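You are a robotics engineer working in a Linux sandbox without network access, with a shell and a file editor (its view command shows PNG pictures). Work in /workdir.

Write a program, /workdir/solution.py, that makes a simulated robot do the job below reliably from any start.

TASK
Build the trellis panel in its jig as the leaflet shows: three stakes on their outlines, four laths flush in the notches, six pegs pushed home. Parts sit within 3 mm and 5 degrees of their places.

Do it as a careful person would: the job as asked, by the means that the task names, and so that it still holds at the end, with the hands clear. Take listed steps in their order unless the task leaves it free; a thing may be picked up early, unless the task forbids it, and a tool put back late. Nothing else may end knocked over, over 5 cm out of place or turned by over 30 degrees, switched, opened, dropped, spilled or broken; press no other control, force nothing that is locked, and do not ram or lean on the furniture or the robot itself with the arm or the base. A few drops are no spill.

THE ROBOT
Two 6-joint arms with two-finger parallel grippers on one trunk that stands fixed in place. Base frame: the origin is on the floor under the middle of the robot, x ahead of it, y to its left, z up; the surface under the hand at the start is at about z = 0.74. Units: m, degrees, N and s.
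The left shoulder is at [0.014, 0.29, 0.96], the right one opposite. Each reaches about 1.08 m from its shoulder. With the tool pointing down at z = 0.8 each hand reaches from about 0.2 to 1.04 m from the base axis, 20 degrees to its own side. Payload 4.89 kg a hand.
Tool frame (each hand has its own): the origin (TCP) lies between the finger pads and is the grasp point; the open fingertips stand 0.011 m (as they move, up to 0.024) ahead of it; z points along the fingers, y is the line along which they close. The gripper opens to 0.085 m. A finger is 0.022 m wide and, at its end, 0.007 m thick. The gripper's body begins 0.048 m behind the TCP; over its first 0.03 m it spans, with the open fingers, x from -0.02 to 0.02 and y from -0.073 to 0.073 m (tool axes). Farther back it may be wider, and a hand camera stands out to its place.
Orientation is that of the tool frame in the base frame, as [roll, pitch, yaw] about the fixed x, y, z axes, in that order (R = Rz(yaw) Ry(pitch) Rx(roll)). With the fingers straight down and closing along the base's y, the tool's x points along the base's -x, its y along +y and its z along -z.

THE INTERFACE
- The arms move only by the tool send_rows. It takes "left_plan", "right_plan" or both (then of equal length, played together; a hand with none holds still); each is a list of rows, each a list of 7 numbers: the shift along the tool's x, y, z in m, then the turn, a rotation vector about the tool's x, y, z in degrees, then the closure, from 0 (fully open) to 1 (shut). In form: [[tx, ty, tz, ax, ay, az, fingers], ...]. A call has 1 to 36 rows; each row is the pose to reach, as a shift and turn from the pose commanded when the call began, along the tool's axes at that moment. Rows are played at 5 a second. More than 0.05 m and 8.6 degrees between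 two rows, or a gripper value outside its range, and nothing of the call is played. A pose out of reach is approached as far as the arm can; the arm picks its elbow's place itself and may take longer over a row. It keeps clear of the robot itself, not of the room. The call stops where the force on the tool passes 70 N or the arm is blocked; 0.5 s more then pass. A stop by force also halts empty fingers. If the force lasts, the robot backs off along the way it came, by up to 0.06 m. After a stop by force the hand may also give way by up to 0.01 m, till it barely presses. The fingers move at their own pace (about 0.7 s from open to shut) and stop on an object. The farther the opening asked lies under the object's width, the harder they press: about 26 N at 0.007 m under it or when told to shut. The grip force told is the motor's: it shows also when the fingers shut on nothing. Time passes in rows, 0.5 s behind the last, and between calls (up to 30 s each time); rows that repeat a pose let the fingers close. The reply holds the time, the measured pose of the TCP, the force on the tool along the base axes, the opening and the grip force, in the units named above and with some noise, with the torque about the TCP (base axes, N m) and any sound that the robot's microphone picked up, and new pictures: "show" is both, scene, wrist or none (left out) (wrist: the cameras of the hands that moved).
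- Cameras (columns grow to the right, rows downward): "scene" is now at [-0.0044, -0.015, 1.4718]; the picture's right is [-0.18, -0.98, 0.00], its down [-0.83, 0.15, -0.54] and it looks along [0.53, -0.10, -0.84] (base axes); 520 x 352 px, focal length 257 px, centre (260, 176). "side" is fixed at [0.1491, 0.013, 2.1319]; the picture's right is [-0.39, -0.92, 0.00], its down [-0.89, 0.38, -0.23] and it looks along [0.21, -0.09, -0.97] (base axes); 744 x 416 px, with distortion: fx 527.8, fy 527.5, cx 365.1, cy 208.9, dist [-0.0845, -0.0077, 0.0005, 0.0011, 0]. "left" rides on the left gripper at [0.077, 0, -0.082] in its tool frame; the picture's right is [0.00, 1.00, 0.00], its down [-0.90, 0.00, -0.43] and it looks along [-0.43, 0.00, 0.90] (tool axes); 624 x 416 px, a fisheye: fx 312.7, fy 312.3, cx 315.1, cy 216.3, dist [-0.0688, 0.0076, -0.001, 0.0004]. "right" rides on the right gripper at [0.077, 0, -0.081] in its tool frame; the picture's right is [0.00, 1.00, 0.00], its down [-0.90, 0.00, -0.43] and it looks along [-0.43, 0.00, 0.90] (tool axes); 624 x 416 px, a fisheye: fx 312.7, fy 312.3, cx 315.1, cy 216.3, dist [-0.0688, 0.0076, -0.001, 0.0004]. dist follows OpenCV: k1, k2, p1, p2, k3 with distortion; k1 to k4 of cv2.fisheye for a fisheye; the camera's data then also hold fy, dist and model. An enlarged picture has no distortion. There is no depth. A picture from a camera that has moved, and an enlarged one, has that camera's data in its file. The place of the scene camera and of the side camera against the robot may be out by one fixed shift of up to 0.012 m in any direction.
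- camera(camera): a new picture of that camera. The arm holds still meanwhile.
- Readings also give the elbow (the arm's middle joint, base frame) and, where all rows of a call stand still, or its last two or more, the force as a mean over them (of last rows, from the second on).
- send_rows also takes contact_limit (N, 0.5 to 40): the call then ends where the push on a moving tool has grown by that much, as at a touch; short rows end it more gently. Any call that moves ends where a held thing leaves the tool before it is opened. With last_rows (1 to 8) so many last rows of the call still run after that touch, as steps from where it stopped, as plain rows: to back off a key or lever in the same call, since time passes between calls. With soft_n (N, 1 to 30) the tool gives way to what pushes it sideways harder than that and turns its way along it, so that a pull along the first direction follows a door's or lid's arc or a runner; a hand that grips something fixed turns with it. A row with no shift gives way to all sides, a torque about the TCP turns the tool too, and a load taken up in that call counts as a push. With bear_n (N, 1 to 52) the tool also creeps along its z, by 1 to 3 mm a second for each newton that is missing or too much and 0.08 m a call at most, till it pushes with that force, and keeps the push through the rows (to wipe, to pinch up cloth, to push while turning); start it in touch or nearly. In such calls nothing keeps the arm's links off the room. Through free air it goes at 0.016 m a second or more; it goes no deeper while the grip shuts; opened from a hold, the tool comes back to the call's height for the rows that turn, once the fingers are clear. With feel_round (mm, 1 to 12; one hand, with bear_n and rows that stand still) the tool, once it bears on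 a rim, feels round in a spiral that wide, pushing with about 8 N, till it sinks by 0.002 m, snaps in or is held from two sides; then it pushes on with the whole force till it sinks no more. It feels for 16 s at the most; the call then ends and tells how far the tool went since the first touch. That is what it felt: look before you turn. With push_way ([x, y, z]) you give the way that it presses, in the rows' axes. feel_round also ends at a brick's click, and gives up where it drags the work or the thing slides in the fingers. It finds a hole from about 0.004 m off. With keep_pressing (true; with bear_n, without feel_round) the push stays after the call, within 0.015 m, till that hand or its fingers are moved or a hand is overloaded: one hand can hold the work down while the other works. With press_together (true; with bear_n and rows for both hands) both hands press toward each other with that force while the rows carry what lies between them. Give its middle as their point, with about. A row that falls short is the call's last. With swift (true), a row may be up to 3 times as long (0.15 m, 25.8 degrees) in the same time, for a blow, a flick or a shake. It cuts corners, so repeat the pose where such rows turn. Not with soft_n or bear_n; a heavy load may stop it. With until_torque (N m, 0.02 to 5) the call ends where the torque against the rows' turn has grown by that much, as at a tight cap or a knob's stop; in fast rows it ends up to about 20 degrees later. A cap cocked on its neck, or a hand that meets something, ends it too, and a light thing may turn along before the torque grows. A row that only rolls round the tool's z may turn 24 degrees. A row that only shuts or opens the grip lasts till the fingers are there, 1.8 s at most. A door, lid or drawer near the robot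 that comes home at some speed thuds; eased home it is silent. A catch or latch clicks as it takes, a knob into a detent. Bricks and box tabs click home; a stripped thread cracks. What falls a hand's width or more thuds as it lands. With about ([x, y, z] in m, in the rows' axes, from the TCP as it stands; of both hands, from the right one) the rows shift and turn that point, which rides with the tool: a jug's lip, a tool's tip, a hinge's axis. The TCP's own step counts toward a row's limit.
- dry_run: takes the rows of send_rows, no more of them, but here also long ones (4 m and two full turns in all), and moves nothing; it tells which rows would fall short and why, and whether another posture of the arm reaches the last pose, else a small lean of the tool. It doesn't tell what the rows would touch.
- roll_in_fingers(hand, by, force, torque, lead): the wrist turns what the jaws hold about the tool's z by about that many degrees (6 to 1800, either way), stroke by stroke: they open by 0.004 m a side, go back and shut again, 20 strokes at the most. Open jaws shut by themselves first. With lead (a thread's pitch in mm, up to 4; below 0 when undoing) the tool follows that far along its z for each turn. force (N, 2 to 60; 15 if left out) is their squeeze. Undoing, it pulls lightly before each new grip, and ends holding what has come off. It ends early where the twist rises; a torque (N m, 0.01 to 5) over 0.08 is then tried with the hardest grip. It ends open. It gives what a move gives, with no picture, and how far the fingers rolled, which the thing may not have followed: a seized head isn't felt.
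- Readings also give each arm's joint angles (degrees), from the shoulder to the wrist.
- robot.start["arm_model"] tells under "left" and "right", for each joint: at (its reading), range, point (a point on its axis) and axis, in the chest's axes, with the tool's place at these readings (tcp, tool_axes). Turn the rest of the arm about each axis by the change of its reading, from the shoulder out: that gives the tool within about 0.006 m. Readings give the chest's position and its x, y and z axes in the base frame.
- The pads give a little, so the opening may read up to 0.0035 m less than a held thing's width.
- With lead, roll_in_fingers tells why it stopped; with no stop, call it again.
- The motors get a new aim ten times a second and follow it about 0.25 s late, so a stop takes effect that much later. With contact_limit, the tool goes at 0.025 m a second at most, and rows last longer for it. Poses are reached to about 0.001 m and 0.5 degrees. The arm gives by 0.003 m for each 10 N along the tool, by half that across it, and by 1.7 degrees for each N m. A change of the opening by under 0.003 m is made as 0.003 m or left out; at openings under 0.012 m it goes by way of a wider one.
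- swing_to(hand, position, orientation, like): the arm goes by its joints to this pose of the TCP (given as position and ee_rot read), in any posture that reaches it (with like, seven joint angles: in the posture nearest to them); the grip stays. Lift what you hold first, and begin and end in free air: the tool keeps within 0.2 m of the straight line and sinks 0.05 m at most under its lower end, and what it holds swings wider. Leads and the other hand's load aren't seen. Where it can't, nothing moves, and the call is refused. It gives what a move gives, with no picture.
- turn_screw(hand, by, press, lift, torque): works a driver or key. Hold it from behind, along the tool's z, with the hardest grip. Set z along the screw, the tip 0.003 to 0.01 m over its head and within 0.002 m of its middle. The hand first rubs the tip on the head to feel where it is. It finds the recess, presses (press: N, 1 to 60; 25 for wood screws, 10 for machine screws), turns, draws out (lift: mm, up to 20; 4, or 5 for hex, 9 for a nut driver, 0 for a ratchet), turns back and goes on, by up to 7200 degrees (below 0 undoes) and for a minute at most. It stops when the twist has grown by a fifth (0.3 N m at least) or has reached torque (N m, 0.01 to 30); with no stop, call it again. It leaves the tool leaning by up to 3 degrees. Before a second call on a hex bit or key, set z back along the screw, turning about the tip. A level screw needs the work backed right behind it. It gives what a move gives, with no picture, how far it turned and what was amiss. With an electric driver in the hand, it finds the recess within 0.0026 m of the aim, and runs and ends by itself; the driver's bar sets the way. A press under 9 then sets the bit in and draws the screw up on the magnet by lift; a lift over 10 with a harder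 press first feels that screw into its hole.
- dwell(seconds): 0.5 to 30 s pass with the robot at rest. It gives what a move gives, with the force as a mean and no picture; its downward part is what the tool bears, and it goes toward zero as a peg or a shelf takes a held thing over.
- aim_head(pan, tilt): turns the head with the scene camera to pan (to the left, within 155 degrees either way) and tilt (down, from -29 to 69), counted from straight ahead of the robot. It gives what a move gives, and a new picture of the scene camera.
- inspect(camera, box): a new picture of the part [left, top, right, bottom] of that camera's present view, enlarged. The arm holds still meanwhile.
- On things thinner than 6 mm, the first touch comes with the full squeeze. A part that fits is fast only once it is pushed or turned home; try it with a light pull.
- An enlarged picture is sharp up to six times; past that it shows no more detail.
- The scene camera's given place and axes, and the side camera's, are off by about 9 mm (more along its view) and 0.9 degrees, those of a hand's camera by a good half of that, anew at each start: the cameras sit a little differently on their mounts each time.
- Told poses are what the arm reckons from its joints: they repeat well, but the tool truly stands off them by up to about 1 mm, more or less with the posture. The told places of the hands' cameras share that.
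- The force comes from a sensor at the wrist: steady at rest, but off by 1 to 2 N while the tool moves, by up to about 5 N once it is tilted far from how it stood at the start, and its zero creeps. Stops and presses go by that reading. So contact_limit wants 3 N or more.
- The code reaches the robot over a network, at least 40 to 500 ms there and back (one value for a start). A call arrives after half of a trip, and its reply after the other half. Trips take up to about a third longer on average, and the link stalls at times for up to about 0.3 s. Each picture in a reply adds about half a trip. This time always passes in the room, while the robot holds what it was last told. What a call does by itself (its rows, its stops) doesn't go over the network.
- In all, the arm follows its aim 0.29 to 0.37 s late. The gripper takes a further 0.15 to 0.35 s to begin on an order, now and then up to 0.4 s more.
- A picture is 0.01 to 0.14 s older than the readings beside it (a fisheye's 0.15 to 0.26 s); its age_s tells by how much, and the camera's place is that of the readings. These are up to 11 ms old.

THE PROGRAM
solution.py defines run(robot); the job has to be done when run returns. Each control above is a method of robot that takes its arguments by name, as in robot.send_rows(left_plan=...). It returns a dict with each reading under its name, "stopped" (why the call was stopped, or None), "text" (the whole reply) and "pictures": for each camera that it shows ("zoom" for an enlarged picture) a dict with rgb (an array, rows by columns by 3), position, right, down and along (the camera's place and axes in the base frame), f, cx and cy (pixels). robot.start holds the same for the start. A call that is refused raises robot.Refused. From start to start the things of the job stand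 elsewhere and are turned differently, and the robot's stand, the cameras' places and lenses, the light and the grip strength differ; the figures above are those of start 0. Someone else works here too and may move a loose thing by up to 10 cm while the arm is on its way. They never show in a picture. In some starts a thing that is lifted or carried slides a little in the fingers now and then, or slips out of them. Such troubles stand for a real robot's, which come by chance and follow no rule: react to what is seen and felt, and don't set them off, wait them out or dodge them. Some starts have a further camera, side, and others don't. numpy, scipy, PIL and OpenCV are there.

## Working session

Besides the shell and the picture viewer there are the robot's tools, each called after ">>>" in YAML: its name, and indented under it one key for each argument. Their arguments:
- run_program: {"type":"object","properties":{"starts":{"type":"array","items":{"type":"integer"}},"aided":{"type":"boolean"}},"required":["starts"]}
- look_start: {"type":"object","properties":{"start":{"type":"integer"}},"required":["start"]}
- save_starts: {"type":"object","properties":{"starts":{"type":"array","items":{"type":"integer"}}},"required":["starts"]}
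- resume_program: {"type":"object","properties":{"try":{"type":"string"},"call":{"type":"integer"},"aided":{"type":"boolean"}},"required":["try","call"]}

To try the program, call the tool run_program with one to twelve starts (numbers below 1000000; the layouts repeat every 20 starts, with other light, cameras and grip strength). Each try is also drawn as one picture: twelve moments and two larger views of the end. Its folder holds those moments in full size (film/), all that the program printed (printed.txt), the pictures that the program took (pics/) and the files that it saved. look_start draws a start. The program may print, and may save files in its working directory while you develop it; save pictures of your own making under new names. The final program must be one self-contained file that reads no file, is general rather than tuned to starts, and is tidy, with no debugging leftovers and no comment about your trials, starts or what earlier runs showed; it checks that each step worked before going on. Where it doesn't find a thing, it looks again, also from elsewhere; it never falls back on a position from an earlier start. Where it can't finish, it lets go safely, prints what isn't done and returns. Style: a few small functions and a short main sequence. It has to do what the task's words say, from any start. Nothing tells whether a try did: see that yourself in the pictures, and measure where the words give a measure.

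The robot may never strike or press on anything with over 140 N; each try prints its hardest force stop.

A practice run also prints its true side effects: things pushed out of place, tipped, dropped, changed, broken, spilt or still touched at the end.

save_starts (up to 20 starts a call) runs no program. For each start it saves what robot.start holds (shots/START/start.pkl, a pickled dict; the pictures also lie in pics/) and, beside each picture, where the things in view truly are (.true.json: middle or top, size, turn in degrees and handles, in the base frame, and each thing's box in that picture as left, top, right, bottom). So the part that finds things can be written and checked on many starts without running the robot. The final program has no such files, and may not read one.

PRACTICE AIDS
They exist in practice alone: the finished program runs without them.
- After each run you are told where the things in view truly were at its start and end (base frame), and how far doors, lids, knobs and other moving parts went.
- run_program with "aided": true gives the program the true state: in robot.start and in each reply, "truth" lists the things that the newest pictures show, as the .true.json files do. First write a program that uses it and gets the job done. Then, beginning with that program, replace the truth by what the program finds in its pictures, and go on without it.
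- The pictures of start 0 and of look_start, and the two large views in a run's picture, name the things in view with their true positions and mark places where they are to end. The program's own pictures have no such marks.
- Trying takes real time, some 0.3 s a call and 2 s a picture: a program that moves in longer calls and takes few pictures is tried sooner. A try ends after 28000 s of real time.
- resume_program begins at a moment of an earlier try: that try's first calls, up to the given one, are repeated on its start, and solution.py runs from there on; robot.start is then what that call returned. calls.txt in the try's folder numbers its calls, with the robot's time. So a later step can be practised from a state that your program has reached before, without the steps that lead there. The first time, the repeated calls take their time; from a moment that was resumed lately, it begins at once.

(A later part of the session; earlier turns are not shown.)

>>> run_program:
  starts: [152,153,154,155,156,157,158,159,160,161,162,163]

```text
start 152: the program ran to its end; ended at 1824 s after 808 calls; force stops 0; side effects: none; picture: runs/045_start152/film.png
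truly, at the start (base frame, m): notched stake middle [0.32, -0.05, 0.748], turned -90.0 degrees; notched stake middle [0.36, 0.003, 0.748], turned -90.0 degrees; notched stake middle [0.403, 0.001, 0.748], turned -90.0 degrees; drilled lath middle [0.474, 0.286, 0.748], turned -12.0 degrees; long lath middle [0.563, 0.214, 0.748], turned 8.0 degrees; long lath middle [0.611, 0.391, 0.748], turned -5.0 degrees; drilled lath middle [0.393, 0.379, 0.748], turned 175.0 degrees; wooden peg middle [0.376, -0.203, 0.754], turned 105.0 degrees; wooden peg middle [0.547, -0.249, 0.754], turned 93.0 degrees; wooden peg middle [0.424, -0.245, 0.747], turned -10.0 degrees; wooden peg middle [0.644, -0.392, 0.754], turned -16.0 degrees; wooden peg middle [0.419, -0.228, 0.754], turned -27.0 degrees; wooden peg middle [0.546, -0.302, 0.754], turned -84.0 degrees; leaflet middle [0.824, -0.05, 0.873], turned -85.0 degrees; peg holder middle [0.399, -0.35, 0.751], turned -113.0 degrees; masking tape middle [0.87, 0.41, 0.752], turned -90.0 degrees
truly, at the end (base frame, m): notched stake middle [0.488, -0.04, 0.76], turned -90.0 degrees; notched stake middle [0.548, -0.04, 0.76], turned -90.0 degrees; notched stake middle [0.607, -0.04, 0.76], turned -90.0 degrees; drilled lath middle [0.547, -0.19, 0.76], turned 0.0 degrees; long lath middle [0.548, -0.115, 0.76], turned 0.0 degrees; long lath middle [0.548, -0.04, 0.76], turned 0.0 degrees; drilled lath middle [0.547, 0.035, 0.76], turned 180.0 degrees; wooden peg middle [0.607, -0.191, 0.767], turned 104.0 degrees; wooden peg middle [0.607, 0.035, 0.767], turned 16.0 degrees; wooden peg middle [0.487, 0.036, 0.767], turned 165.0 degrees; wooden peg middle [0.487, -0.19, 0.767], turned -16.0 degrees; wooden peg middle [0.547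, 0.035, 0.767], turned 17.0 degrees; wooden peg middle [0.547, -0.19, 0.767], turned -101.0 degrees; short side board middle [0.565, 0.796, 0.77], turned 0.0 degrees; short side board middle [0.565, 0.842, 0.77], turned 0.0 degrees; peg holder middle [0.399, -0.35, 0.751], turned -113.0 degrees
drilled lath: the drilled lath is no longer where it was
peg: stopped in row 8 (right hand): the held thing left the tool
The panel is built.

start 153: the program ran to its end; ended at 1690 s after 736 calls; force stops 0; side effects: none; picture: runs/045_start153/film.png
truly, at the start (base frame, m): notched stake middle [0.461, 0.074, 0.748], turned -91.0 degrees; notched stake middle [0.516, -0.094, 0.748], turned 91.0 degrees; notched stake middle [0.56, 0.061, 0.748], turned -92.0 degrees; drilled lath middle [0.588, 0.333, 0.748], turned -147.0 degrees; long lath middle [0.563, 0.427, 0.748], turned 178.0 degrees; long lath middle [0.597, 0.565, 0.748], turned -180.0 degrees; drilled lath middle [0.739, 0.495, 0.748], turned 1.0 degrees; wooden peg middle [0.687, -0.326, 0.754], turned -162.0 degrees; wooden peg middle [0.792, 0.067, 0.754], turned 44.0 degrees; wooden peg middle [0.807, -0.102, 0.754], turned 90.0 degrees; wooden peg middle [0.567, -0.178, 0.754], turned -86.0 degrees; wooden peg middle [0.848, -0.279, 0.754], turned -169.0 degrees; wooden peg middle [0.8, -0.155, 0.754], turned 166.0 degrees; peg holder middle [0.665, -0.24, 0.751], turned -90.0 degrees
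truly, at the end (base frame, m): notched stake middle [0.638, 0.061, 0.76], turned -90.0 degrees; notched stake middle [0.698, 0.06, 0.76], turned -90.0 degrees; notched stake middle [0.758, 0.06, 0.76], turned -90.0 degrees; drilled lath middle [0.698, -0.09, 0.76], turned 180.0 degrees; long lath middle [0.698, -0.015, 0.76], turned 180.0 degrees; long lath middle [0.698, 0.06, 0.76], turned 180.0 degrees; drilled lath middle [0.698, 0.135, 0.76], turned 0.0 degrees; wooden peg middle [0.698, 0.135, 0.767], turned -162.0 degrees; wooden peg middle [0.638, 0.136, 0.767], turned -136.0 degrees; wooden peg middle [0.758, -0.09, 0.767], turned 93.0 degrees; wooden peg middle [0.638, -0.089, 0.767], turned -89.0 degrees; wooden peg middle [0.758, 0.135, 0.767], turned -158.0 degrees; wooden peg middle [0.698, -0.09, 0.767], turned 166.0 degrees; grooved post middle [0.508, 0.935, 0.811], turned 0.0 degrees; grooved post middle [0.582, 0.935, 0.811], turned 90.0 degrees
The panel is built.

start 154: the program ran to its end; ended at 1689 s after 705 calls; force stops 0; side effects: none; picture: runs/045_start154/film.png
truly, at the start (base frame, m): notched stake middle [0.431, 0.097, 0.748], turned -90.0 degrees; notched stake middle [0.475, 0.014, 0.748], turned -91.0 degrees; notched stake middle [0.518, 0.044, 0.748], turned -91.0 degrees; drilled lath middle [0.59, 0.519, 0.748], turned -169.0 degrees; long lath middle [0.659, 0.257, 0.748], turned -1.0 degrees; long lath middle [0.54, 0.397, 0.748], turned 169.0 degrees; drilled lath middle [0.588, 0.319, 0.748], turned -16.0 degrees; wooden peg middle [0.495, -0.349, 0.754], turned -115.0 degrees; wooden peg middle [0.429, -0.298, 0.754], turned 148.0 degrees; wooden peg middle [0.835, -0.332, 0.754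], turned -164.0 degrees; wooden peg middle [0.438, -0.212, 0.754], turned 177.0 degrees; wooden peg middle [0.404, -0.236, 0.754], turned -133.0 degrees; wooden peg middle [0.481, -0.314, 0.754], turned -64.0 degrees; peg holder middle [0.615, -0.29, 0.751], turned -90.0 degrees; leaflet middle [0.894, 0.082, 0.873], turned -85.0 degrees; masking tape middle [0.97, 0.46, 0.752], turned -90.0 degrees
truly, at the end (base frame, m): notched stake middle [0.588, 0.01, 0.76], turned -90.0 degrees; notched stake middle [0.648, 0.01, 0.76], turned -90.0 degrees; notched stake middle [0.708, 0.01, 0.76], turned -90.0 degrees; drilled lath middle [0.648, 0.085, 0.76], turned 180.0 degrees; long lath middle [0.648, 0.01, 0.76], turned 0.0 degrees; long lath middle [0.648, -0.065, 0.76], turned -180.0 degrees; drilled lath middle [0.648, -0.14, 0.76], turned 0.0 degrees; wooden peg middle [0.648, 0.085, 0.767], turned -116.0 degrees; wooden peg middle [0.588, -0.14, 0.767], turned 147.0 degrees; wooden peg middle [0.708, 0.085, 0.767], turned -165.0 degrees; wooden peg middle [0.708, -0.14, 0.767], turned 178.0 degrees; wooden peg middle [0.588, 0.085, 0.767], turned -133.0 degrees; wooden peg middle [0.648, -0.14, 0.767], turned -65.0 degrees; grooved post middle [0.458, 0.885, 0.811], turned 0.0 degrees; grooved post middle [0.532, 0.885, 0.811], turned 90.0 degrees
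long lath: the long lath is no longer where it was
long lath: the left hand meets something above the long lath
The panel is built.

start 155: the program ran to its end; ended at 1284 s after 668 calls; force stops 0; side effects: none; picture: runs/045_start155/film.png
truly, at the start (base frame, m): notched stake middle [0.36, -0.111, 0.748], turned -94.0 degrees; notched stake middle [0.421, -0.017, 0.748], turned 94.0 degrees; notched stake middle [0.479, -0.085, 0.748], turned -91.0 degrees; drilled lath middle [0.493, 0.211, 0.748], turned -4.0 degrees; long lath middle [0.437, 0.3, 0.748], turned -175.0 degrees; long lath middle [0.681, 0.409, 0.748], turned -145.0 degrees; drilled lath middle [0.665, 0.214, 0.748], turned -66.0 degrees; wooden peg middle [0.353, -0.428, 0.754], turned 30.0 degrees; wooden peg middle [0.434, -0.288, 0.754], turned 47.0 degrees; wooden peg middle [0.759, -0.323, 0.754], turned 97.0 degrees; wooden peg middle [0.46, -0.329, 0.754], turned 149.0 degrees; wooden peg middle [0.573, -0.307, 0.754], turned 149.0 degrees; wooden peg middle [0.739, -0.496, 0.754], turned -147.0 degrees; peg holder middle [0.565, -0.39, 0.751], turned -90.0 degrees; leaflet middle [0.891, -0.039, 0.873], turned -100.0 degrees
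truly, at the end (base frame, m): notched stake middle [0.538, -0.09, 0.76], turned -90.0 degrees; notched stake middle [0.598, -0.09, 0.76], turned -90.0 degrees; notched stake middle [0.658, -0.09, 0.76], turned -90.0 degrees; drilled lath middle [0.598, -0.015, 0.76], turned 0.0 degrees; long lath middle [0.598, -0.165, 0.76], turned -180.0 degrees; long lath middle [0.598, -0.09, 0.76], turned -180.0 degrees; drilled lath middle [0.597, -0.24, 0.76], turned 180.0 degrees; wooden peg middle [0.598, -0.015, 0.767], turned 31.0 degrees; wooden peg middle [0.597, -0.24, 0.767], turned 47.0 degrees; wooden peg middle [0.658, -0.016, 0.767], turned 96.0 degrees; wooden peg middle [0.537, -0.24, 0.767], turned 146.0 degrees; wooden peg middle [0.657, -0.24, 0.767], turned 71.0 degrees; wooden peg middle [0.538, -0.016, 0.767], turned -149.0 degrees; grooved post middle [0.408, 0.785, 0.811], turned 0.0 degrees; grooved post middle [0.482, 0.785, 0.811], turned 90.0 degrees; post holder middle [0.445, 0.825, 0.754], turned -90.0 degrees
The panel is built.

start 156: the program ran to its end; ended at 1499 s after 734 calls; force stops 0; side effects: none; picture: runs/045_start156/film.png
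truly, at the start (base frame, m): notched stake middle [0.466, -0.24, 0.748], turned 88.0 degrees; notched stake middle [0.513, -0.062, 0.748], turned -90.0 degrees; notched stake middle [0.575, -0.024, 0.748], turned -89.0 degrees; drilled lath middle [0.712, 0.269, 0.748], turned 2.0 degrees; long lath middle [0.635, 0.212, 0.748], turned -4.0 degrees; long lath middle [0.665, 0.315, 0.748], turned 0.0 degrees; drilled lath middle [0.695, 0.427, 0.748], turned 149.0 degrees; wooden peg middle [0.579, -0.238, 0.754], turned -113.0 degrees; wooden peg middle [0.907, -0.313, 0.754], turned -67.0 degrees; wooden peg middle [0.553, -0.321, 0.754], turned -42.0 degrees; wooden peg middle [0.677, -0.262, 0.754], turned -115.0 degrees; wooden peg middle [0.856, -0.307, 0.754], turned -101.0 degrees; wooden peg middle [0.82, -0.349, 0.754], turned 69.0 degrees; peg holder middle [0.665, -0.34, 0.751], turned -90.0 degrees
truly, at the end (base frame, m): notched stake middle [0.638, -0.04, 0.76], turned -90.0 degrees; notched stake middle [0.698, -0.041, 0.76], turned -90.0 degrees; notched stake middle [0.758, -0.04, 0.76], turned -90.0 degrees; drilled lath middle [0.697, -0.191, 0.76], turned 0.0 degrees; long lath middle [0.698, -0.115, 0.76], turned 0.0 degrees; long lath middle [0.698, -0.04, 0.76], turned 0.0 degrees; drilled lath middle [0.698, 0.034, 0.76], turned -180.0 degrees; wooden peg middle [0.697, -0.191, 0.767], turned -109.0 degrees; wooden peg middle [0.638, 0.034, 0.767], turned -69.0 degrees; wooden peg middle [0.758, 0.035, 0.767], turned -41.0 degrees; wooden peg middle [0.757, -0.19, 0.767], turned 166.0 degrees; wooden peg middle [0.637, -0.191, 0.767], turned -115.0 degrees; wooden peg middle [0.698, 0.034, 0.767], turned 73.0 degrees; post holder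 middle [0.545, 0.875, 0.754], turned -90.0 degrees
long lath: stopped in row 7 (left hand): the held thing left the tool
The panel is built.

start 157: the program ran to its end; ended at 1348 s after 687 calls; force stops 0; side effects: none; picture: runs/045_start157/film.png
truly, at the start (base frame, m): notched stake middle [0.364, -0.048, 0.748], turned -94.0 degrees; notched stake middle [0.429, -0.075, 0.748], turned -88.0 degrees; notched stake middle [0.47, -0.08, 0.748], turned -90.0 degrees; drilled lath middle [0.411, 0.208, 0.748], turned -37.0 degrees; long lath middle [0.643, 0.212, 0.748], turned -18.0 degrees; long lath middle [0.608, 0.417, 0.748], turned 3.0 degrees; drilled lath middle [0.442, 0.316, 0.748], turned 15.0 degrees; wooden peg middle [0.426, -0.312, 0.754], turned -98.0 degrees; wooden peg middle [0.394, -0.384, 0.754], turned -95.0 degrees; wooden peg middle [0.695, -0.422, 0.754], turned -3.0 degrees; wooden peg middle [0.756, -0.451, 0.754], turned 173.0 degrees; wooden peg middle [0.685, -0.319, 0.754], turned -137.0 degrees; wooden peg middle [0.471, -0.293, 0.754], turned 154.0 degrees; peg holder middle [0.565, -0.39, 0.751], turned -90.0 degrees; masking tape middle [0.92, 0.36, 0.752], turned -90.0 degrees; leaflet middle [0.838, -0.096, 0.873], turned -82.0 degrees
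truly, at the end (base frame, m): notched stake middle [0.538, -0.09, 0.76], turned -90.0 degrees; notched stake middle [0.598, -0.089, 0.76], turned -90.0 degrees; notched stake middle [0.658, -0.09, 0.76], turned -90.0 degrees; drilled lath middle [0.598, -0.24, 0.76], turned 0.0 degrees; long lath middle [0.598, -0.165, 0.76], turned 0.0 degrees; long lath middle [0.598, -0.09, 0.76], turned 0.0 degrees; drilled lath middle [0.598, -0.015, 0.76], turned 0.0 degrees; wooden peg middle [0.538, -0.24, 0.767], turned -102.0 degrees; wooden peg middle [0.598, -0.014, 0.767], turned -97.0 degrees; wooden peg middle [0.657, -0.015, 0.767], turned -14.0 degrees; wooden peg middle [0.538, -0.015, 0.767], turned 168.0 degrees; wooden peg middle [0.598, -0.24, 0.767], turned -90.0 degrees; wooden peg middle [0.658, -0.24, 0.767], turned 152.0 degrees; grooved post middle [0.482, 0.785, 0.811], turned 90.0 degrees; post holder middle [0.445, 0.825, 0.754], turned -90.0 degrees; short side board middle [0.615, 0.746, 0.77], turned 0.0 degrees
The panel is built.

start 158: the program ran to its end; ended at 1312 s after 668 calls; force stops 0; side effects: none; picture: runs/045_start158/film.png
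truly, at the start (base frame, m): notched stake middle [0.506, -0.17, 0.748], turned -90.0 degrees; notched stake middle [0.561, -0.132, 0.748], turned -89.0 degrees; notched stake middle [0.609, -0.123, 0.748], turned -93.0 degrees; drilled lath middle [0.658, 0.155, 0.748], turned 3.0 degrees; long lath middle [0.735, 0.102, 0.748], turned -7.0 degrees; long lath middle [0.691, 0.221, 0.748], turned 4.0 degrees; drilled lath middle [0.744, 0.352, 0.748], turned 148.0 degrees; wooden peg middle [0.61, -0.389, 0.754], turned 95.0 degrees; wooden peg middle [0.756, -0.35, 0.754], turned 168.0 degrees; wooden peg middle [0.597, -0.425, 0.754], turned 168.0 degrees; wooden peg middle [0.521, -0.443, 0.754], turned -170.0 degrees; wooden peg middle [0.853, -0.391, 0.754], turned 58.0 degrees; wooden peg middle [0.55, -0.353, 0.754], turned -96.0 degrees; peg holder middle [0.715, -0.44, 0.751], turned -90.0 degrees
truly, at the end (base frame, m): notched stake middle [0.748, -0.14, 0.76], turned -90.0 degrees; notched stake middle [0.688, -0.141, 0.76], turned -90.0 degrees; notched stake middle [0.808, -0.14, 0.76], turned -90.0 degrees; drilled lath middle [0.747, -0.29, 0.76], turned 0.0 degrees; long lath middle [0.748, -0.215, 0.76], turned 0.0 degrees; long lath middle [0.748, -0.14, 0.76], turned 0.0 degrees; drilled lath middle [0.748, -0.066, 0.76], turned 0.0 degrees; wooden peg middle [0.687, -0.291, 0.767], turned 97.0 degrees; wooden peg middle [0.807, -0.29, 0.767], turned -115.0 degrees; wooden peg middle [0.748, -0.065, 0.767], turned 167.0 degrees; wooden peg middle [0.688, -0.065, 0.767], turned -166.0 degrees; wooden peg middle [0.747, -0.29, 0.767], turned 55.0 degrees; wooden peg middle [0.808, -0.066, 0.767], turned -97.0 degrees; grooved post middle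 [0.558, 0.735, 0.811], turned 0.0 degrees; grooved post middle [0.632, 0.735, 0.811], turned 90.0 degrees; post holder middle [0.595, 0.775, 0.754], turned -90.0 degrees
The panel is built.

start 159: the program ran to its end; ended at 1609 s after 757 calls; force stops 0; side effects: none; picture: runs/045_start159/film.png
truly, at the start (base frame, m): notched stake middle [0.307, 0.049, 0.748], turned -92.0 degrees; notched stake middle [0.372, 0.07, 0.748], turned -89.0 degrees; notched stake middle [0.42, 0.02, 0.748], turned -90.0 degrees; drilled lath middle [0.411, 0.319, 0.748], turned -11.0 degrees; long lath middle [0.519, 0.242, 0.748], turned 0.0 degrees; long lath middle [0.477, 0.375, 0.748], turned 2.0 degrees; drilled lath middle [0.481, 0.492, 0.748], turned -59.0 degrees; wooden peg middle [0.646, -0.043, 0.754], turned -121.0 degrees; wooden peg middle [0.373, -0.244, 0.754], turned 131.0 degrees; wooden peg middle [0.564, -0.215, 0.754], turned 124.0 degrees; wooden peg middle [0.455, -0.197, 0.754], turned -6.0 degrees; wooden peg middle [0.634, -0.226, 0.754], turned 1.0 degrees; wooden peg middle [0.314, -0.178, 0.754], turned -148.0 degrees; leaflet middle [0.777, -0.005, 0.873], turned -89.0 degrees; peg holder middle [0.515, -0.29, 0.751], turned -90.0 degrees; masking tape middle [0.87, 0.46, 0.752], turned -90.0 degrees
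truly, at the end (base frame, m): notched stake middle [0.488, 0.01, 0.76], turned -90.0 degrees; notched stake middle [0.548, 0.01, 0.76], turned -90.0 degrees; notched stake middle [0.608, 0.01, 0.76], turned -90.0 degrees; drilled lath middle [0.548, -0.14, 0.76], turned 0.0 degrees; long lath middle [0.548, -0.065, 0.76], turned 0.0 degrees; long lath middle [0.548, 0.01, 0.76], turned 0.0 degrees; drilled lath middle [0.548, 0.085, 0.76], turned 0.0 degrees; wooden peg middle [0.608, -0.14, 0.767], turned -122.0 degrees; wooden peg middle [0.548, 0.084, 0.767], turned 135.0 degrees; wooden peg middle [0.548, -0.14, 0.767], turned 47.0 degrees; wooden peg middle [0.488, -0.14, 0.767], turned -18.0 degrees; wooden peg middle [0.608, 0.085, 0.767], turned -15.0 degrees; wooden peg middle [0.488, 0.084, 0.767], turned -143.0 degrees; grooved post middle [0.432, 0.885, 0.811], turned 90.0 degrees; grooved post middle [0.358, 0.885, 0.811], turned 0.0 degrees; short side board middle [0.565, 0.846, 0.77], turned 0.0 degrees
long lath: stopped in row 4 (left hand): the held thing left the tool
peg: stopped in row 2 (right hand): the held thing left the tool
The panel is built.

start 160: the program ran to its end; ended at 1537 s after 689 calls; force stops 0; side effects: none; picture: runs/045_start160/film.png
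truly, at the start (base frame, m): notched stake middle [0.318, -0.296, 0.748], turned -93.0 degrees; notched stake middle [0.377, -0.177, 0.748], turned -88.0 degrees; notched stake middle [0.42, -0.13, 0.748], turned -90.0 degrees; drilled lath middle [0.655, 0.068, 0.748], turned 115.0 degrees; long lath middle [0.409, 0.095, 0.748], turned 0.0 degrees; long lath middle [0.62, 0.218, 0.748], turned -163.0 degrees; drilled lath middle [0.396, 0.178, 0.748], turned -30.0 degrees; wooden peg middle [0.538, -0.52, 0.754], turned 171.0 degrees; wooden peg middle [0.626, -0.476, 0.754], turned 158.0 degrees; wooden peg middle [0.612, -0.385, 0.754], turned 80.0 degrees; wooden peg middle [0.371, -0.442, 0.754], turned 69.0 degrees; wooden peg middle [0.399, -0.39, 0.754], turned 31.0 degrees; wooden peg middle [0.532, -0.37, 0.754], turned -31.0 degrees; peg holder middle [0.515, -0.44, 0.751], turned -90.0 degrees; wooden mallet middle [0.88, -0.55, 0.77], turned -78.0 degrees; leaflet middle [0.858, -0.119, 0.873], turned -88.0 degrees
truly, at the end (base frame, m): notched stake middle [0.488, -0.14, 0.76], turned -90.0 degrees; notched stake middle [0.548, -0.14, 0.76], turned -90.0 degrees; notched stake middle [0.608, -0.14, 0.76], turned -90.0 degrees; drilled lath middle [0.547, -0.29, 0.76], turned 180.0 degrees; long lath middle [0.548, -0.215, 0.76], turned 0.0 degrees; long lath middle [0.548, -0.141, 0.76], turned -180.0 degrees; drilled lath middle [0.548, -0.065, 0.76], turned 0.0 degrees; wooden peg middle [0.547, -0.065, 0.767], turned -164.0 degrees; wooden peg middle [0.487, -0.29, 0.767], turned 76.0 degrees; wooden peg middle [0.607, -0.291, 0.767], turned 79.0 degrees; wooden peg middle [0.608, -0.065, 0.767], turned 73.0 degrees; wooden peg middle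 [0.547, -0.291, 0.767], turned 30.0 degrees; wooden peg middle [0.487, -0.066, 0.767], turned -91.0 degrees; grooved post middle [0.432, 0.735, 0.811], turned 90.0 degrees; grooved post middle [0.358, 0.735, 0.811], turned 0.0 degrees; short side board middle [0.565, 0.696, 0.77], turned 0.0 degrees
stake: stopped in row 2 (right hand): the held thing left the tool
The panel is built.

start 161: the program ran to its end; ended at 1518 s after 697 calls; force stops 0; side effects: none; picture: runs/045_start161/film.png
truly, at the start (base frame, m): notched stake middle [0.476, -0.024, 0.748], turned -90.0 degrees; notched stake middle [0.519, 0.055, 0.748], turned -91.0 degrees; notched stake middle [0.57, -0.002, 0.748], turned -89.0 degrees; drilled lath middle [0.646, 0.261, 0.748], turned 0.0 degrees; long lath middle [0.663, 0.207, 0.748], turned -1.0 degrees; long lath middle [0.632, 0.322, 0.748], turned 5.0 degrees; drilled lath middle [0.638, 0.445, 0.748], turned -83.0 degrees; wooden peg middle [0.524, -0.345, 0.754], turned 81.0 degrees; wooden peg middle [0.454, -0.258, 0.754], turned 140.0 degrees; wooden peg middle [0.517, -0.196, 0.754], turned 116.0 degrees; wooden peg middle [0.571, -0.28, 0.754], turned 89.0 degrees; wooden peg middle [0.804, -0.127, 0.754], turned 89.0 degrees; wooden peg middle [0.874, -0.259, 0.754], turned 88.0 degrees; peg holder middle [0.665, -0.34, 0.751], turned -90.0 degrees; leaflet middle [0.998, 0.005, 0.873], turned -97.0 degrees
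truly, at the end (base frame, m): notched stake middle [0.638, -0.041, 0.76], turned -90.0 degrees; notched stake middle [0.698, -0.04, 0.76], turned -90.0 degrees; notched stake middle [0.758, -0.041, 0.76], turned -90.0 degrees; drilled lath middle [0.697, -0.191, 0.76], turned 0.0 degrees; long lath middle [0.698, -0.115, 0.76], turned -180.0 degrees; long lath middle [0.698, -0.04, 0.76], turned 0.0 degrees; drilled lath middle [0.698, 0.034, 0.76], turned 0.0 degrees; wooden peg middle [0.698, 0.034, 0.767], turned 79.0 degrees; wooden peg middle [0.638, 0.034, 0.767], turned 122.0 degrees; wooden peg middle [0.697, -0.191, 0.767], turned 113.0 degrees; wooden peg middle [0.637, -0.191, 0.767], turned 88.0 degrees; wooden peg middle [0.757, -0.191, 0.767], turned 84.0 degrees; wooden peg middle [0.758, 0.034, 0.767], turned 86.0 degrees; grooved post middle [0.508, 0.835, 0.811], turned 0.0 degrees; grooved post middle [0.582, 0.835, 0.811], turned 90.0 degrees; post holder middle [0.545, 0.875, 0.754], turned -90.0 degrees
The panel is built.

start 162: the program ran to its end; ended at 1375 s after 669 calls; force stops 0; side effects: none; picture: runs/045_start162/film.png
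truly, at the start (base frame, m): notched stake middle [0.373, 0.036, 0.748], turned 92.0 degrees; notched stake middle [0.426, 0.038, 0.748], turned -87.0 degrees; notched stake middle [0.47, 0.02, 0.748], turned -90.0 degrees; drilled lath middle [0.433, 0.358, 0.748], turned -172.0 degrees; long lath middle [0.522, 0.272, 0.748], turned -2.0 degrees; long lath middle [0.647, 0.427, 0.748], turned 176.0 degrees; drilled lath middle [0.662, 0.359, 0.748], turned 169.0 degrees; wooden peg middle [0.374, -0.31, 0.754], turned -132.0 degrees; wooden peg middle [0.449, -0.275, 0.754], turned -129.0 degrees; wooden peg middle [0.46, -0.391, 0.754], turned 82.0 degrees; wooden peg middle [0.466, -0.204, 0.754], turned 138.0 degrees; wooden peg middle [0.67, -0.268, 0.754], turned -91.0 degrees; wooden peg middle [0.418, -0.184, 0.754], turned 109.0 degrees; peg holder middle [0.565, -0.29, 0.751], turned -90.0 degrees; leaflet middle [0.841, 0.059, 0.873], turned -94.0 degrees; masking tape middle [0.92, 0.46, 0.752], turned -90.0 degrees
truly, at the end (base frame, m): notched stake middle [0.538, 0.009, 0.76], turned -90.0 degrees; notched stake middle [0.598, 0.009, 0.76], turned -90.0 degrees; notched stake middle [0.658, 0.009, 0.76], turned -90.0 degrees; drilled lath middle [0.598, 0.084, 0.76], turned 180.0 degrees; long lath middle [0.598, -0.066, 0.76], turned 0.0 degrees; long lath middle [0.598, 0.009, 0.76], turned 180.0 degrees; drilled lath middle [0.598, -0.14, 0.76], turned 180.0 degrees; wooden peg middle [0.598, 0.084, 0.767], turned -133.0 degrees; wooden peg middle [0.658, 0.084, 0.767], turned -131.0 degrees; wooden peg middle [0.538, 0.084, 0.767], turned 77.0 degrees; wooden peg middle [0.658, -0.141, 0.767], turned 136.0 degrees; wooden peg middle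 [0.538, -0.14, 0.767], turned -75.0 degrees; wooden peg middle [0.598, -0.141, 0.767], turned 107.0 degrees; grooved post middle [0.408, 0.885, 0.811], turned 0.0 degrees; grooved post middle [0.482, 0.885, 0.811], turned 90.0 degrees; short side board middle [0.615, 0.846, 0.77], turned 0.0 degrees
The panel is built.

start 163: the program ran to its end; ended at 1414 s after 714 calls; force stops 0; side effects: none; picture: runs/045_start163/film.png
truly, at the start (base frame, m): notched stake middle [0.428, 0.096, 0.748], turned -89.0 degrees; notched stake middle [0.467, 0.12, 0.748], turned -90.0 degrees; notched stake middle [0.517, 0.078, 0.748], turned -89.0 degrees; drilled lath middle [0.618, 0.361, 0.748], turned 10.0 degrees; long lath middle [0.61, 0.3, 0.748], turned 178.0 degrees; long lath middle [0.697, 0.428, 0.748], turned 7.0 degrees; drilled lath middle [0.527, 0.535, 0.748], turned -22.0 degrees; wooden peg middle [0.526, -0.33, 0.754], turned 1.0 degrees; wooden peg middle [0.744, -0.006, 0.754], turned 119.0 degrees; wooden peg middle [0.804, -0.18, 0.754], turned -104.0 degrees; wooden peg middle [0.73, -0.175, 0.754], turned 72.0 degrees; wooden peg middle [0.744, -0.327, 0.754], turned -100.0 degrees; wooden peg middle [0.81, -0.132, 0.754], turned -95.0 degrees; peg holder middle [0.615, -0.24, 0.751], turned -90.0 degrees; leaflet middle [0.929, 0.126, 0.873], turned -86.0 degrees
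truly, at the end (base frame, m): notched stake middle [0.588, 0.059, 0.76], turned -90.0 degrees; notched stake middle [0.648, 0.059, 0.76], turned -90.0 degrees; notched stake middle [0.708, 0.059, 0.76], turned -90.0 degrees; drilled lath middle [0.648, -0.091, 0.76], turned 0.0 degrees; long lath middle [0.648, -0.016, 0.76], turned -180.0 degrees; long lath middle [0.648, 0.059, 0.76], turned 0.0 degrees; drilled lath middle [0.647, 0.135, 0.76], turned 0.0 degrees; wooden peg middle [0.647, 0.134, 0.767], turned 4.0 degrees; wooden peg middle [0.588, -0.091, 0.767], turned 31.0 degrees; wooden peg middle [0.707, 0.134, 0.767], turned -104.0 degrees; wooden peg middle [0.708, -0.091, 0.767], turned 74.0 degrees; wooden peg middle [0.587, 0.134, 0.767], turned -104.0 degrees; wooden peg middle [0.648, -0.091, 0.767], turned -102.0 degrees; grooved post middle [0.458, 0.935, 0.811], turned 0.0 degrees; grooved post middle [0.532, 0.935, 0.811], turned 90.0 degrees
drilled lath: the drilled lath is no longer where it was
The panel is built.
```

View /workdir/runs/045_start154/film.png

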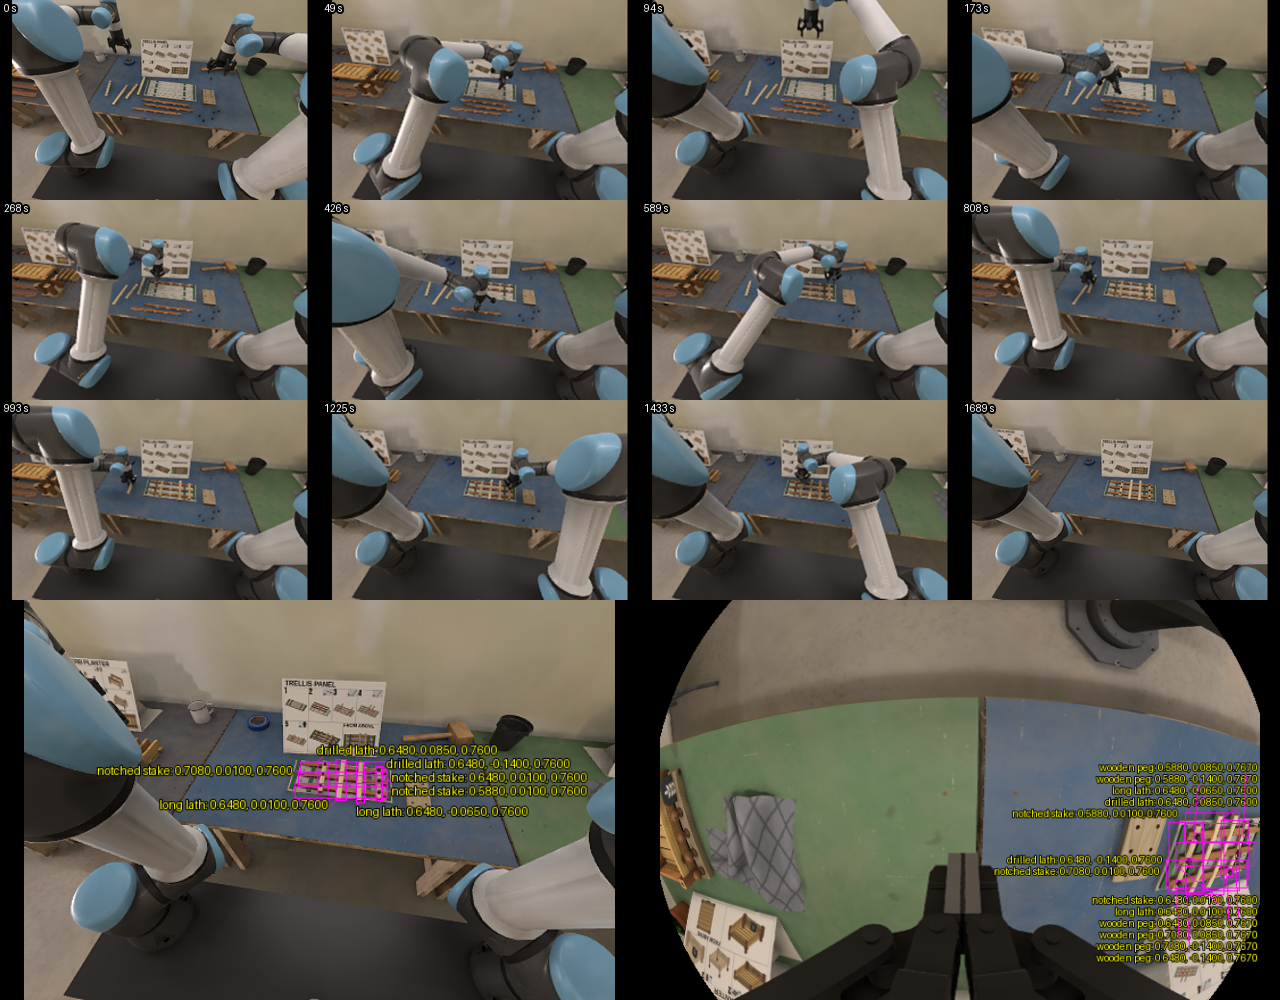

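View /workdir/runs/045_start159/film.png

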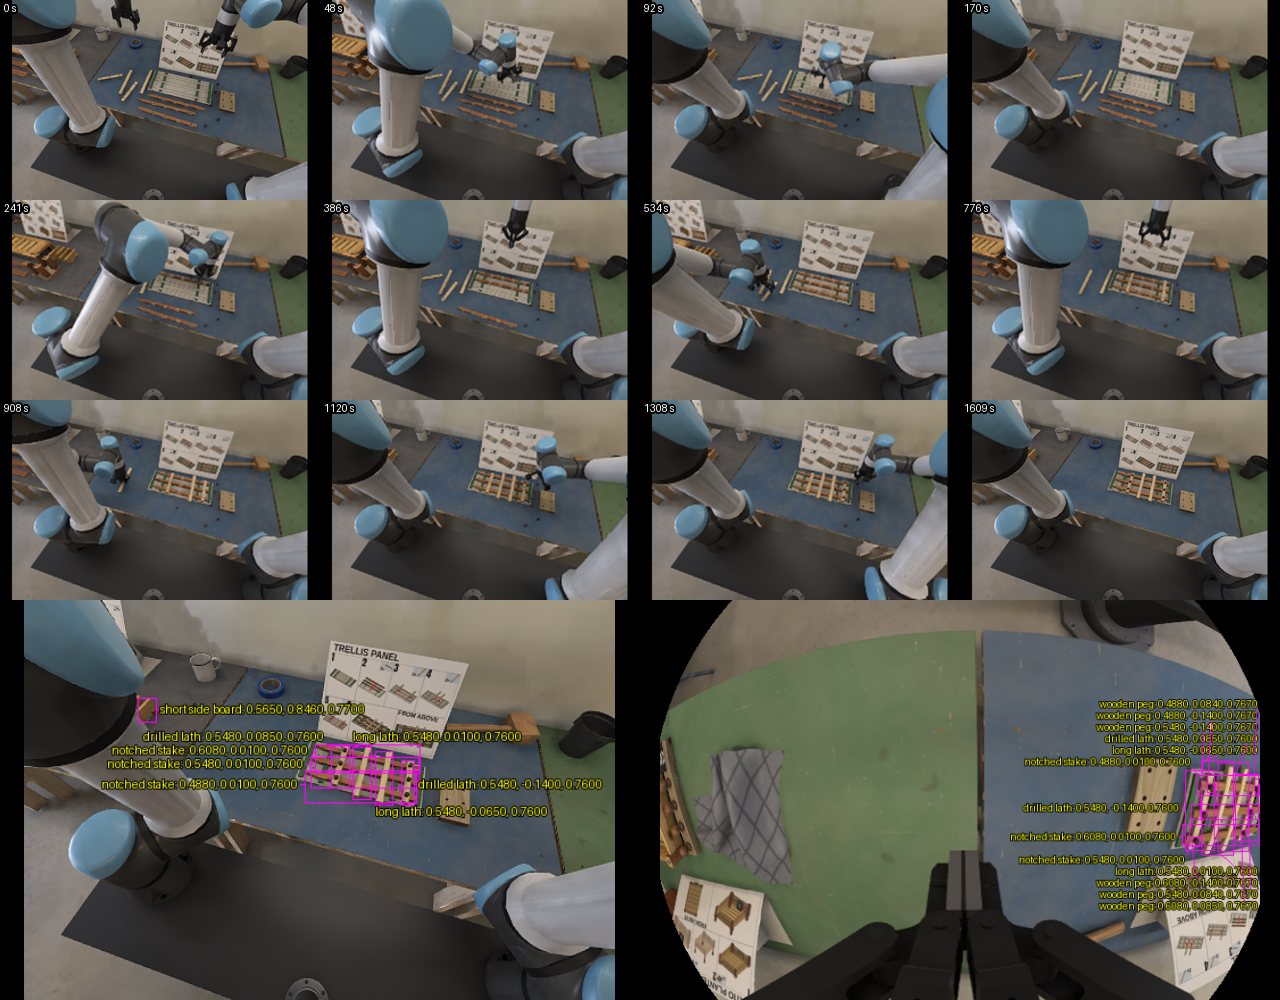

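```bash
cd /workdir && md5sum solution.py final_candidate.py && ls runs/045_start154 && head -5 runs/045_start154/calls.txt | cut -c1-250; grep -il -E "thud|sound" runs/045_*/calls.txt; for d in runs/045_*; do echo $d $(grep -c -i "left the tool" $d/calls.txt) $(tr '\n' '|' < $d/printed.txt); done; ls runs/045_start154/pics | wc -l; ls runs/045_start154/pics | sed -n 100,130p
```

```text
574eeaecc17cf21744f4d5063aac0da9  solution.py
574eeaecc17cf21744f4d5063aac0da9  final_candidate.py
calls.txt
film
film.png
pics
printed.txt
solution.py
1 1.5 s send_rows
2 4.6 s send_rows
3 6.4 s send_rows
4 7.8 s send_rows
5 11.2 s send_rows
runs/045_start152 0 drilled lath: the drilled lath is no longer where it was|peg: stopped in row 8 (right hand): the held thing left the tool|The panel is built.|
runs/045_start153 0 The panel is built.|
runs/045_start154 0 long lath: the long lath is no longer where it was|long lath: the left hand meets something above the long lath|The panel is built.|
runs/045_start155 0 The panel is built.|
runs/045_start156 0 long lath: stopped in row 7 (left hand): the held thing left the tool|The panel is built.|
runs/045_start157 0 The panel is built.|
runs/045_start158 0 The panel is built.|
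runs/045_start159 0 long lath: stopped in row 4 (left hand): the held thing left the tool|peg: stopped in row 2 (right hand): the held thing left the tool|The panel is built.|
runs/045_start160 0 stake: stopped in row 2 (right hand): the held thing left the tool|The panel is built.|
runs/045_start161 0 The panel is built.|
runs/045_start162 0 The panel is built.|
runs/045_start163 0 drilled lath: the drilled lath is no longer where it was|The panel is built.|
240
305_left.png
307_left.json
307_left.png
309_left.json
309_left.png
311_left.json
311_left.png
313_left.json
313_left.png
318_left.json
318_left.png
329_left.json
329_left.png
359_left.json
359_left.png
361_left.json
361_left.png
363_left.json
363_left.png
365_left.json
365_left.png
370_left.json
370_left.png
374_left.json
374_left.png
376_left.json
376_left.png
378_left.json
378_left.png
380_left.json
380_left.png
```

```bash
cd /workdir/runs/045_start154 && ls pics/*.png | sed 's/pics.//' | tr '\n' ' '; echo; python - <<'E'
import glob, cv2, numpy as np, json
fs = [f for f in sorted(glob.glob('pics/*.png')) if 355 <= int(f[5:8]) <= 430]
print(len(fs))
ims=[]
for f in fs[:20]:
    im = cv2.resize(cv2.imread(f),(390,260)); cv2.putText(im,f[5:-4],(5,18),0,0.6,(0,255,255),2); ims.append(im)
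while len(ims)%4: ims.append(np.zeros_like(ims[0]))
cv2.imwrite('/workdir/w/m154.png', np.vstack([np.hstack(ims[i:i+4]) for i in range(0,len(ims),4)]))
E
```

```text
000_left.png 000_right.png 000_scene.png 000_side.png 010_left.png 013_left.png 016_left.png 019_left.png 023_left.png 026_left.png 028_left.png 033_left.png 036_left.png 038_left.png 043_right.png 046_right.png 049_right.png 052_right.png 056_right.png 058_right.png 061_right.png 065_right.png 068_right.png 070_right.png 074_left.png 077_left.png 079_left.png 082_left.png 088_left.png 101_left.png 136_left.png 139_left.png 141_left.png 143_left.png 149_left.png 161_left.png 194_left.png 197_left.png 199_left.png 201_left.png 203_left.png 209_left.png 221_left.png 253_left.png 255_left.png 258_left.png 260_left.png 264_left.png 276_left.png 305_left.png 307_left.png 309_left.png 311_left.png 313_left.png 318_left.png 329_left.png 359_left.png 361_left.png 363_left.png 365_left.png 370_left.png 374_left.png 376_left.png 378_left.png 380_left.png 384_left.png 395_left.png 397_left.png 399_left.png 401_left.png 404_left.png 406_left.png 408_left.png 412_left.png 423_left.png 455_left.png 457_left.png 459_left.png 461_left.png 465_left.png 477_left.png 506_left.png 509_right.png 511_right.png 513_right.png 516_right.png 528_right.png 549_left.png 553_right.png 555_right.png 557_right.png 560_right.png 571_right.png 592_left.png 596_right.png 598_right.png 600_right.png 604_right.png 615_right.png 635_left.png 639_right.png 641_right.png 643_right.png 646_right.png 657_right.png 677_left.png 681_right.png 683_right.png 685_right.png 688_right.png 700_right.png 720_left.png 724_right.png 726_right.png 729_right.png 731_right.png 734_right.png 745_right.png 766_left.png 768_left.png 
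19
```

View /workdir/w/m154.png

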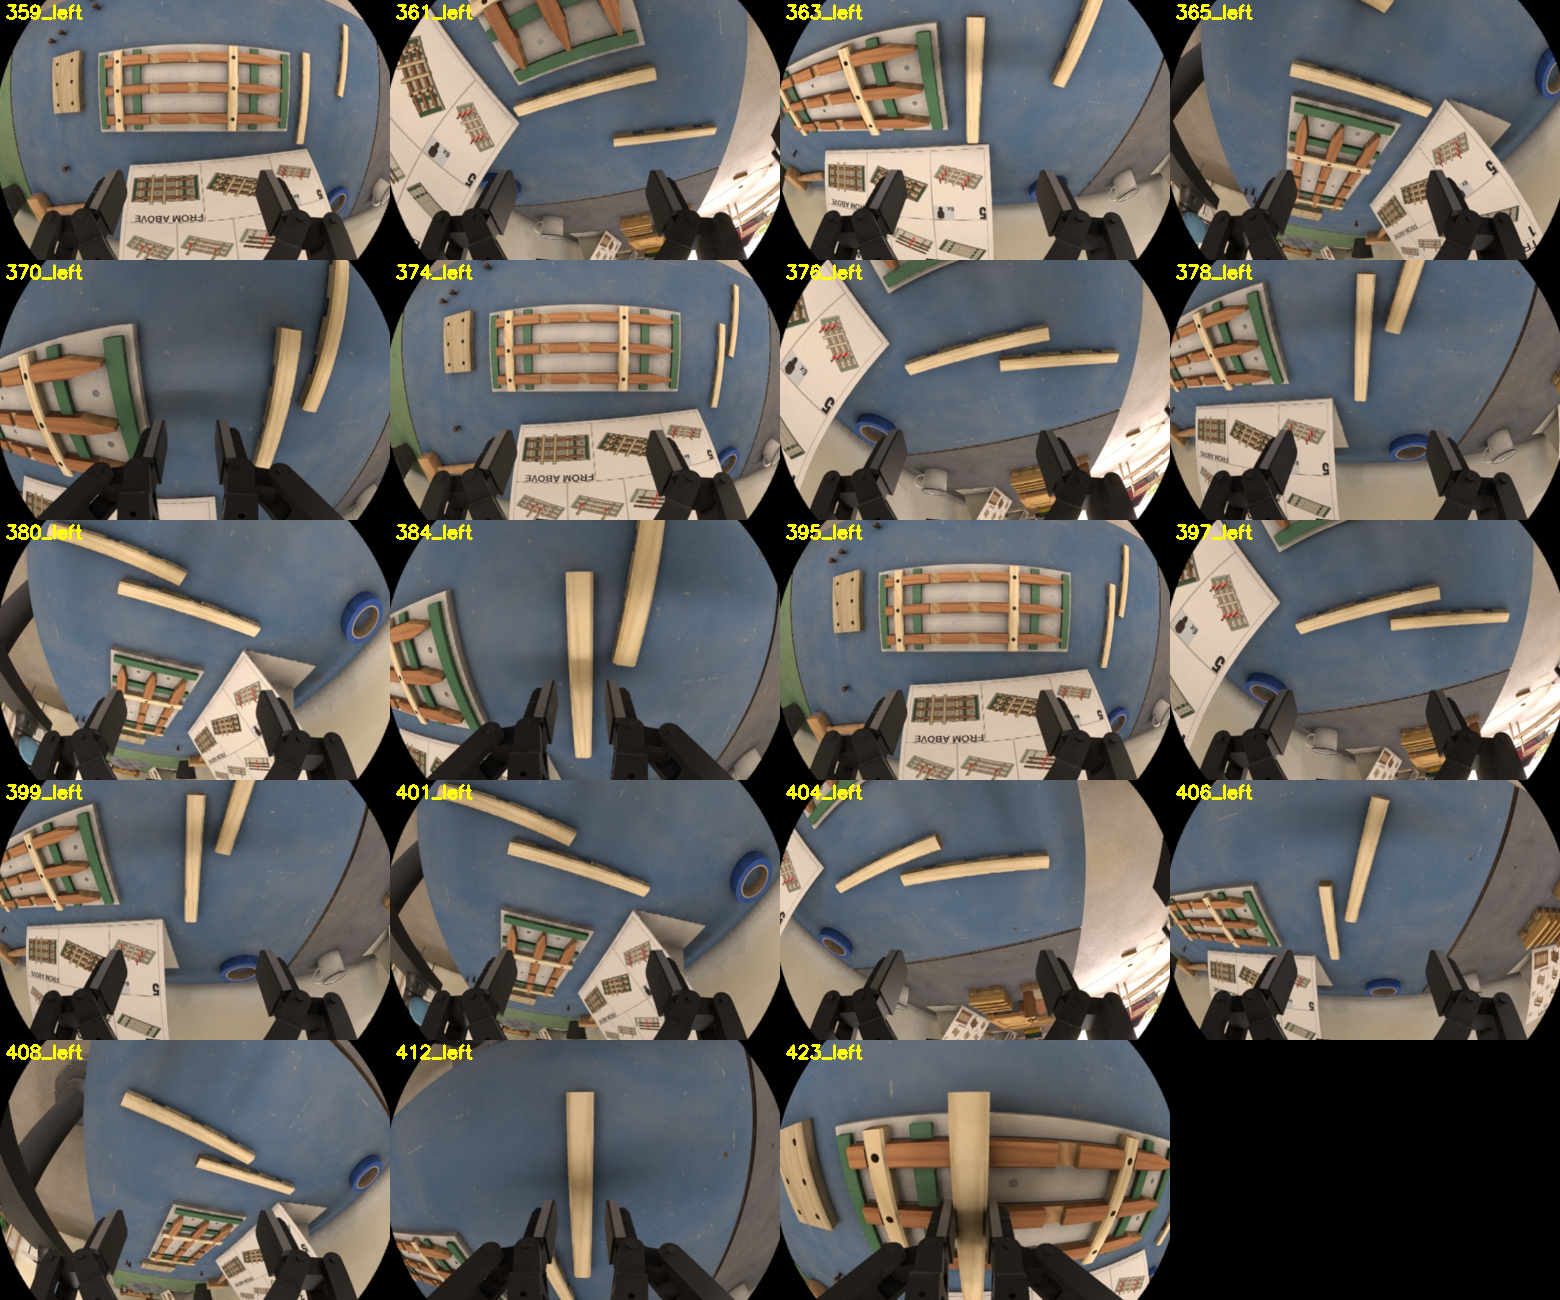

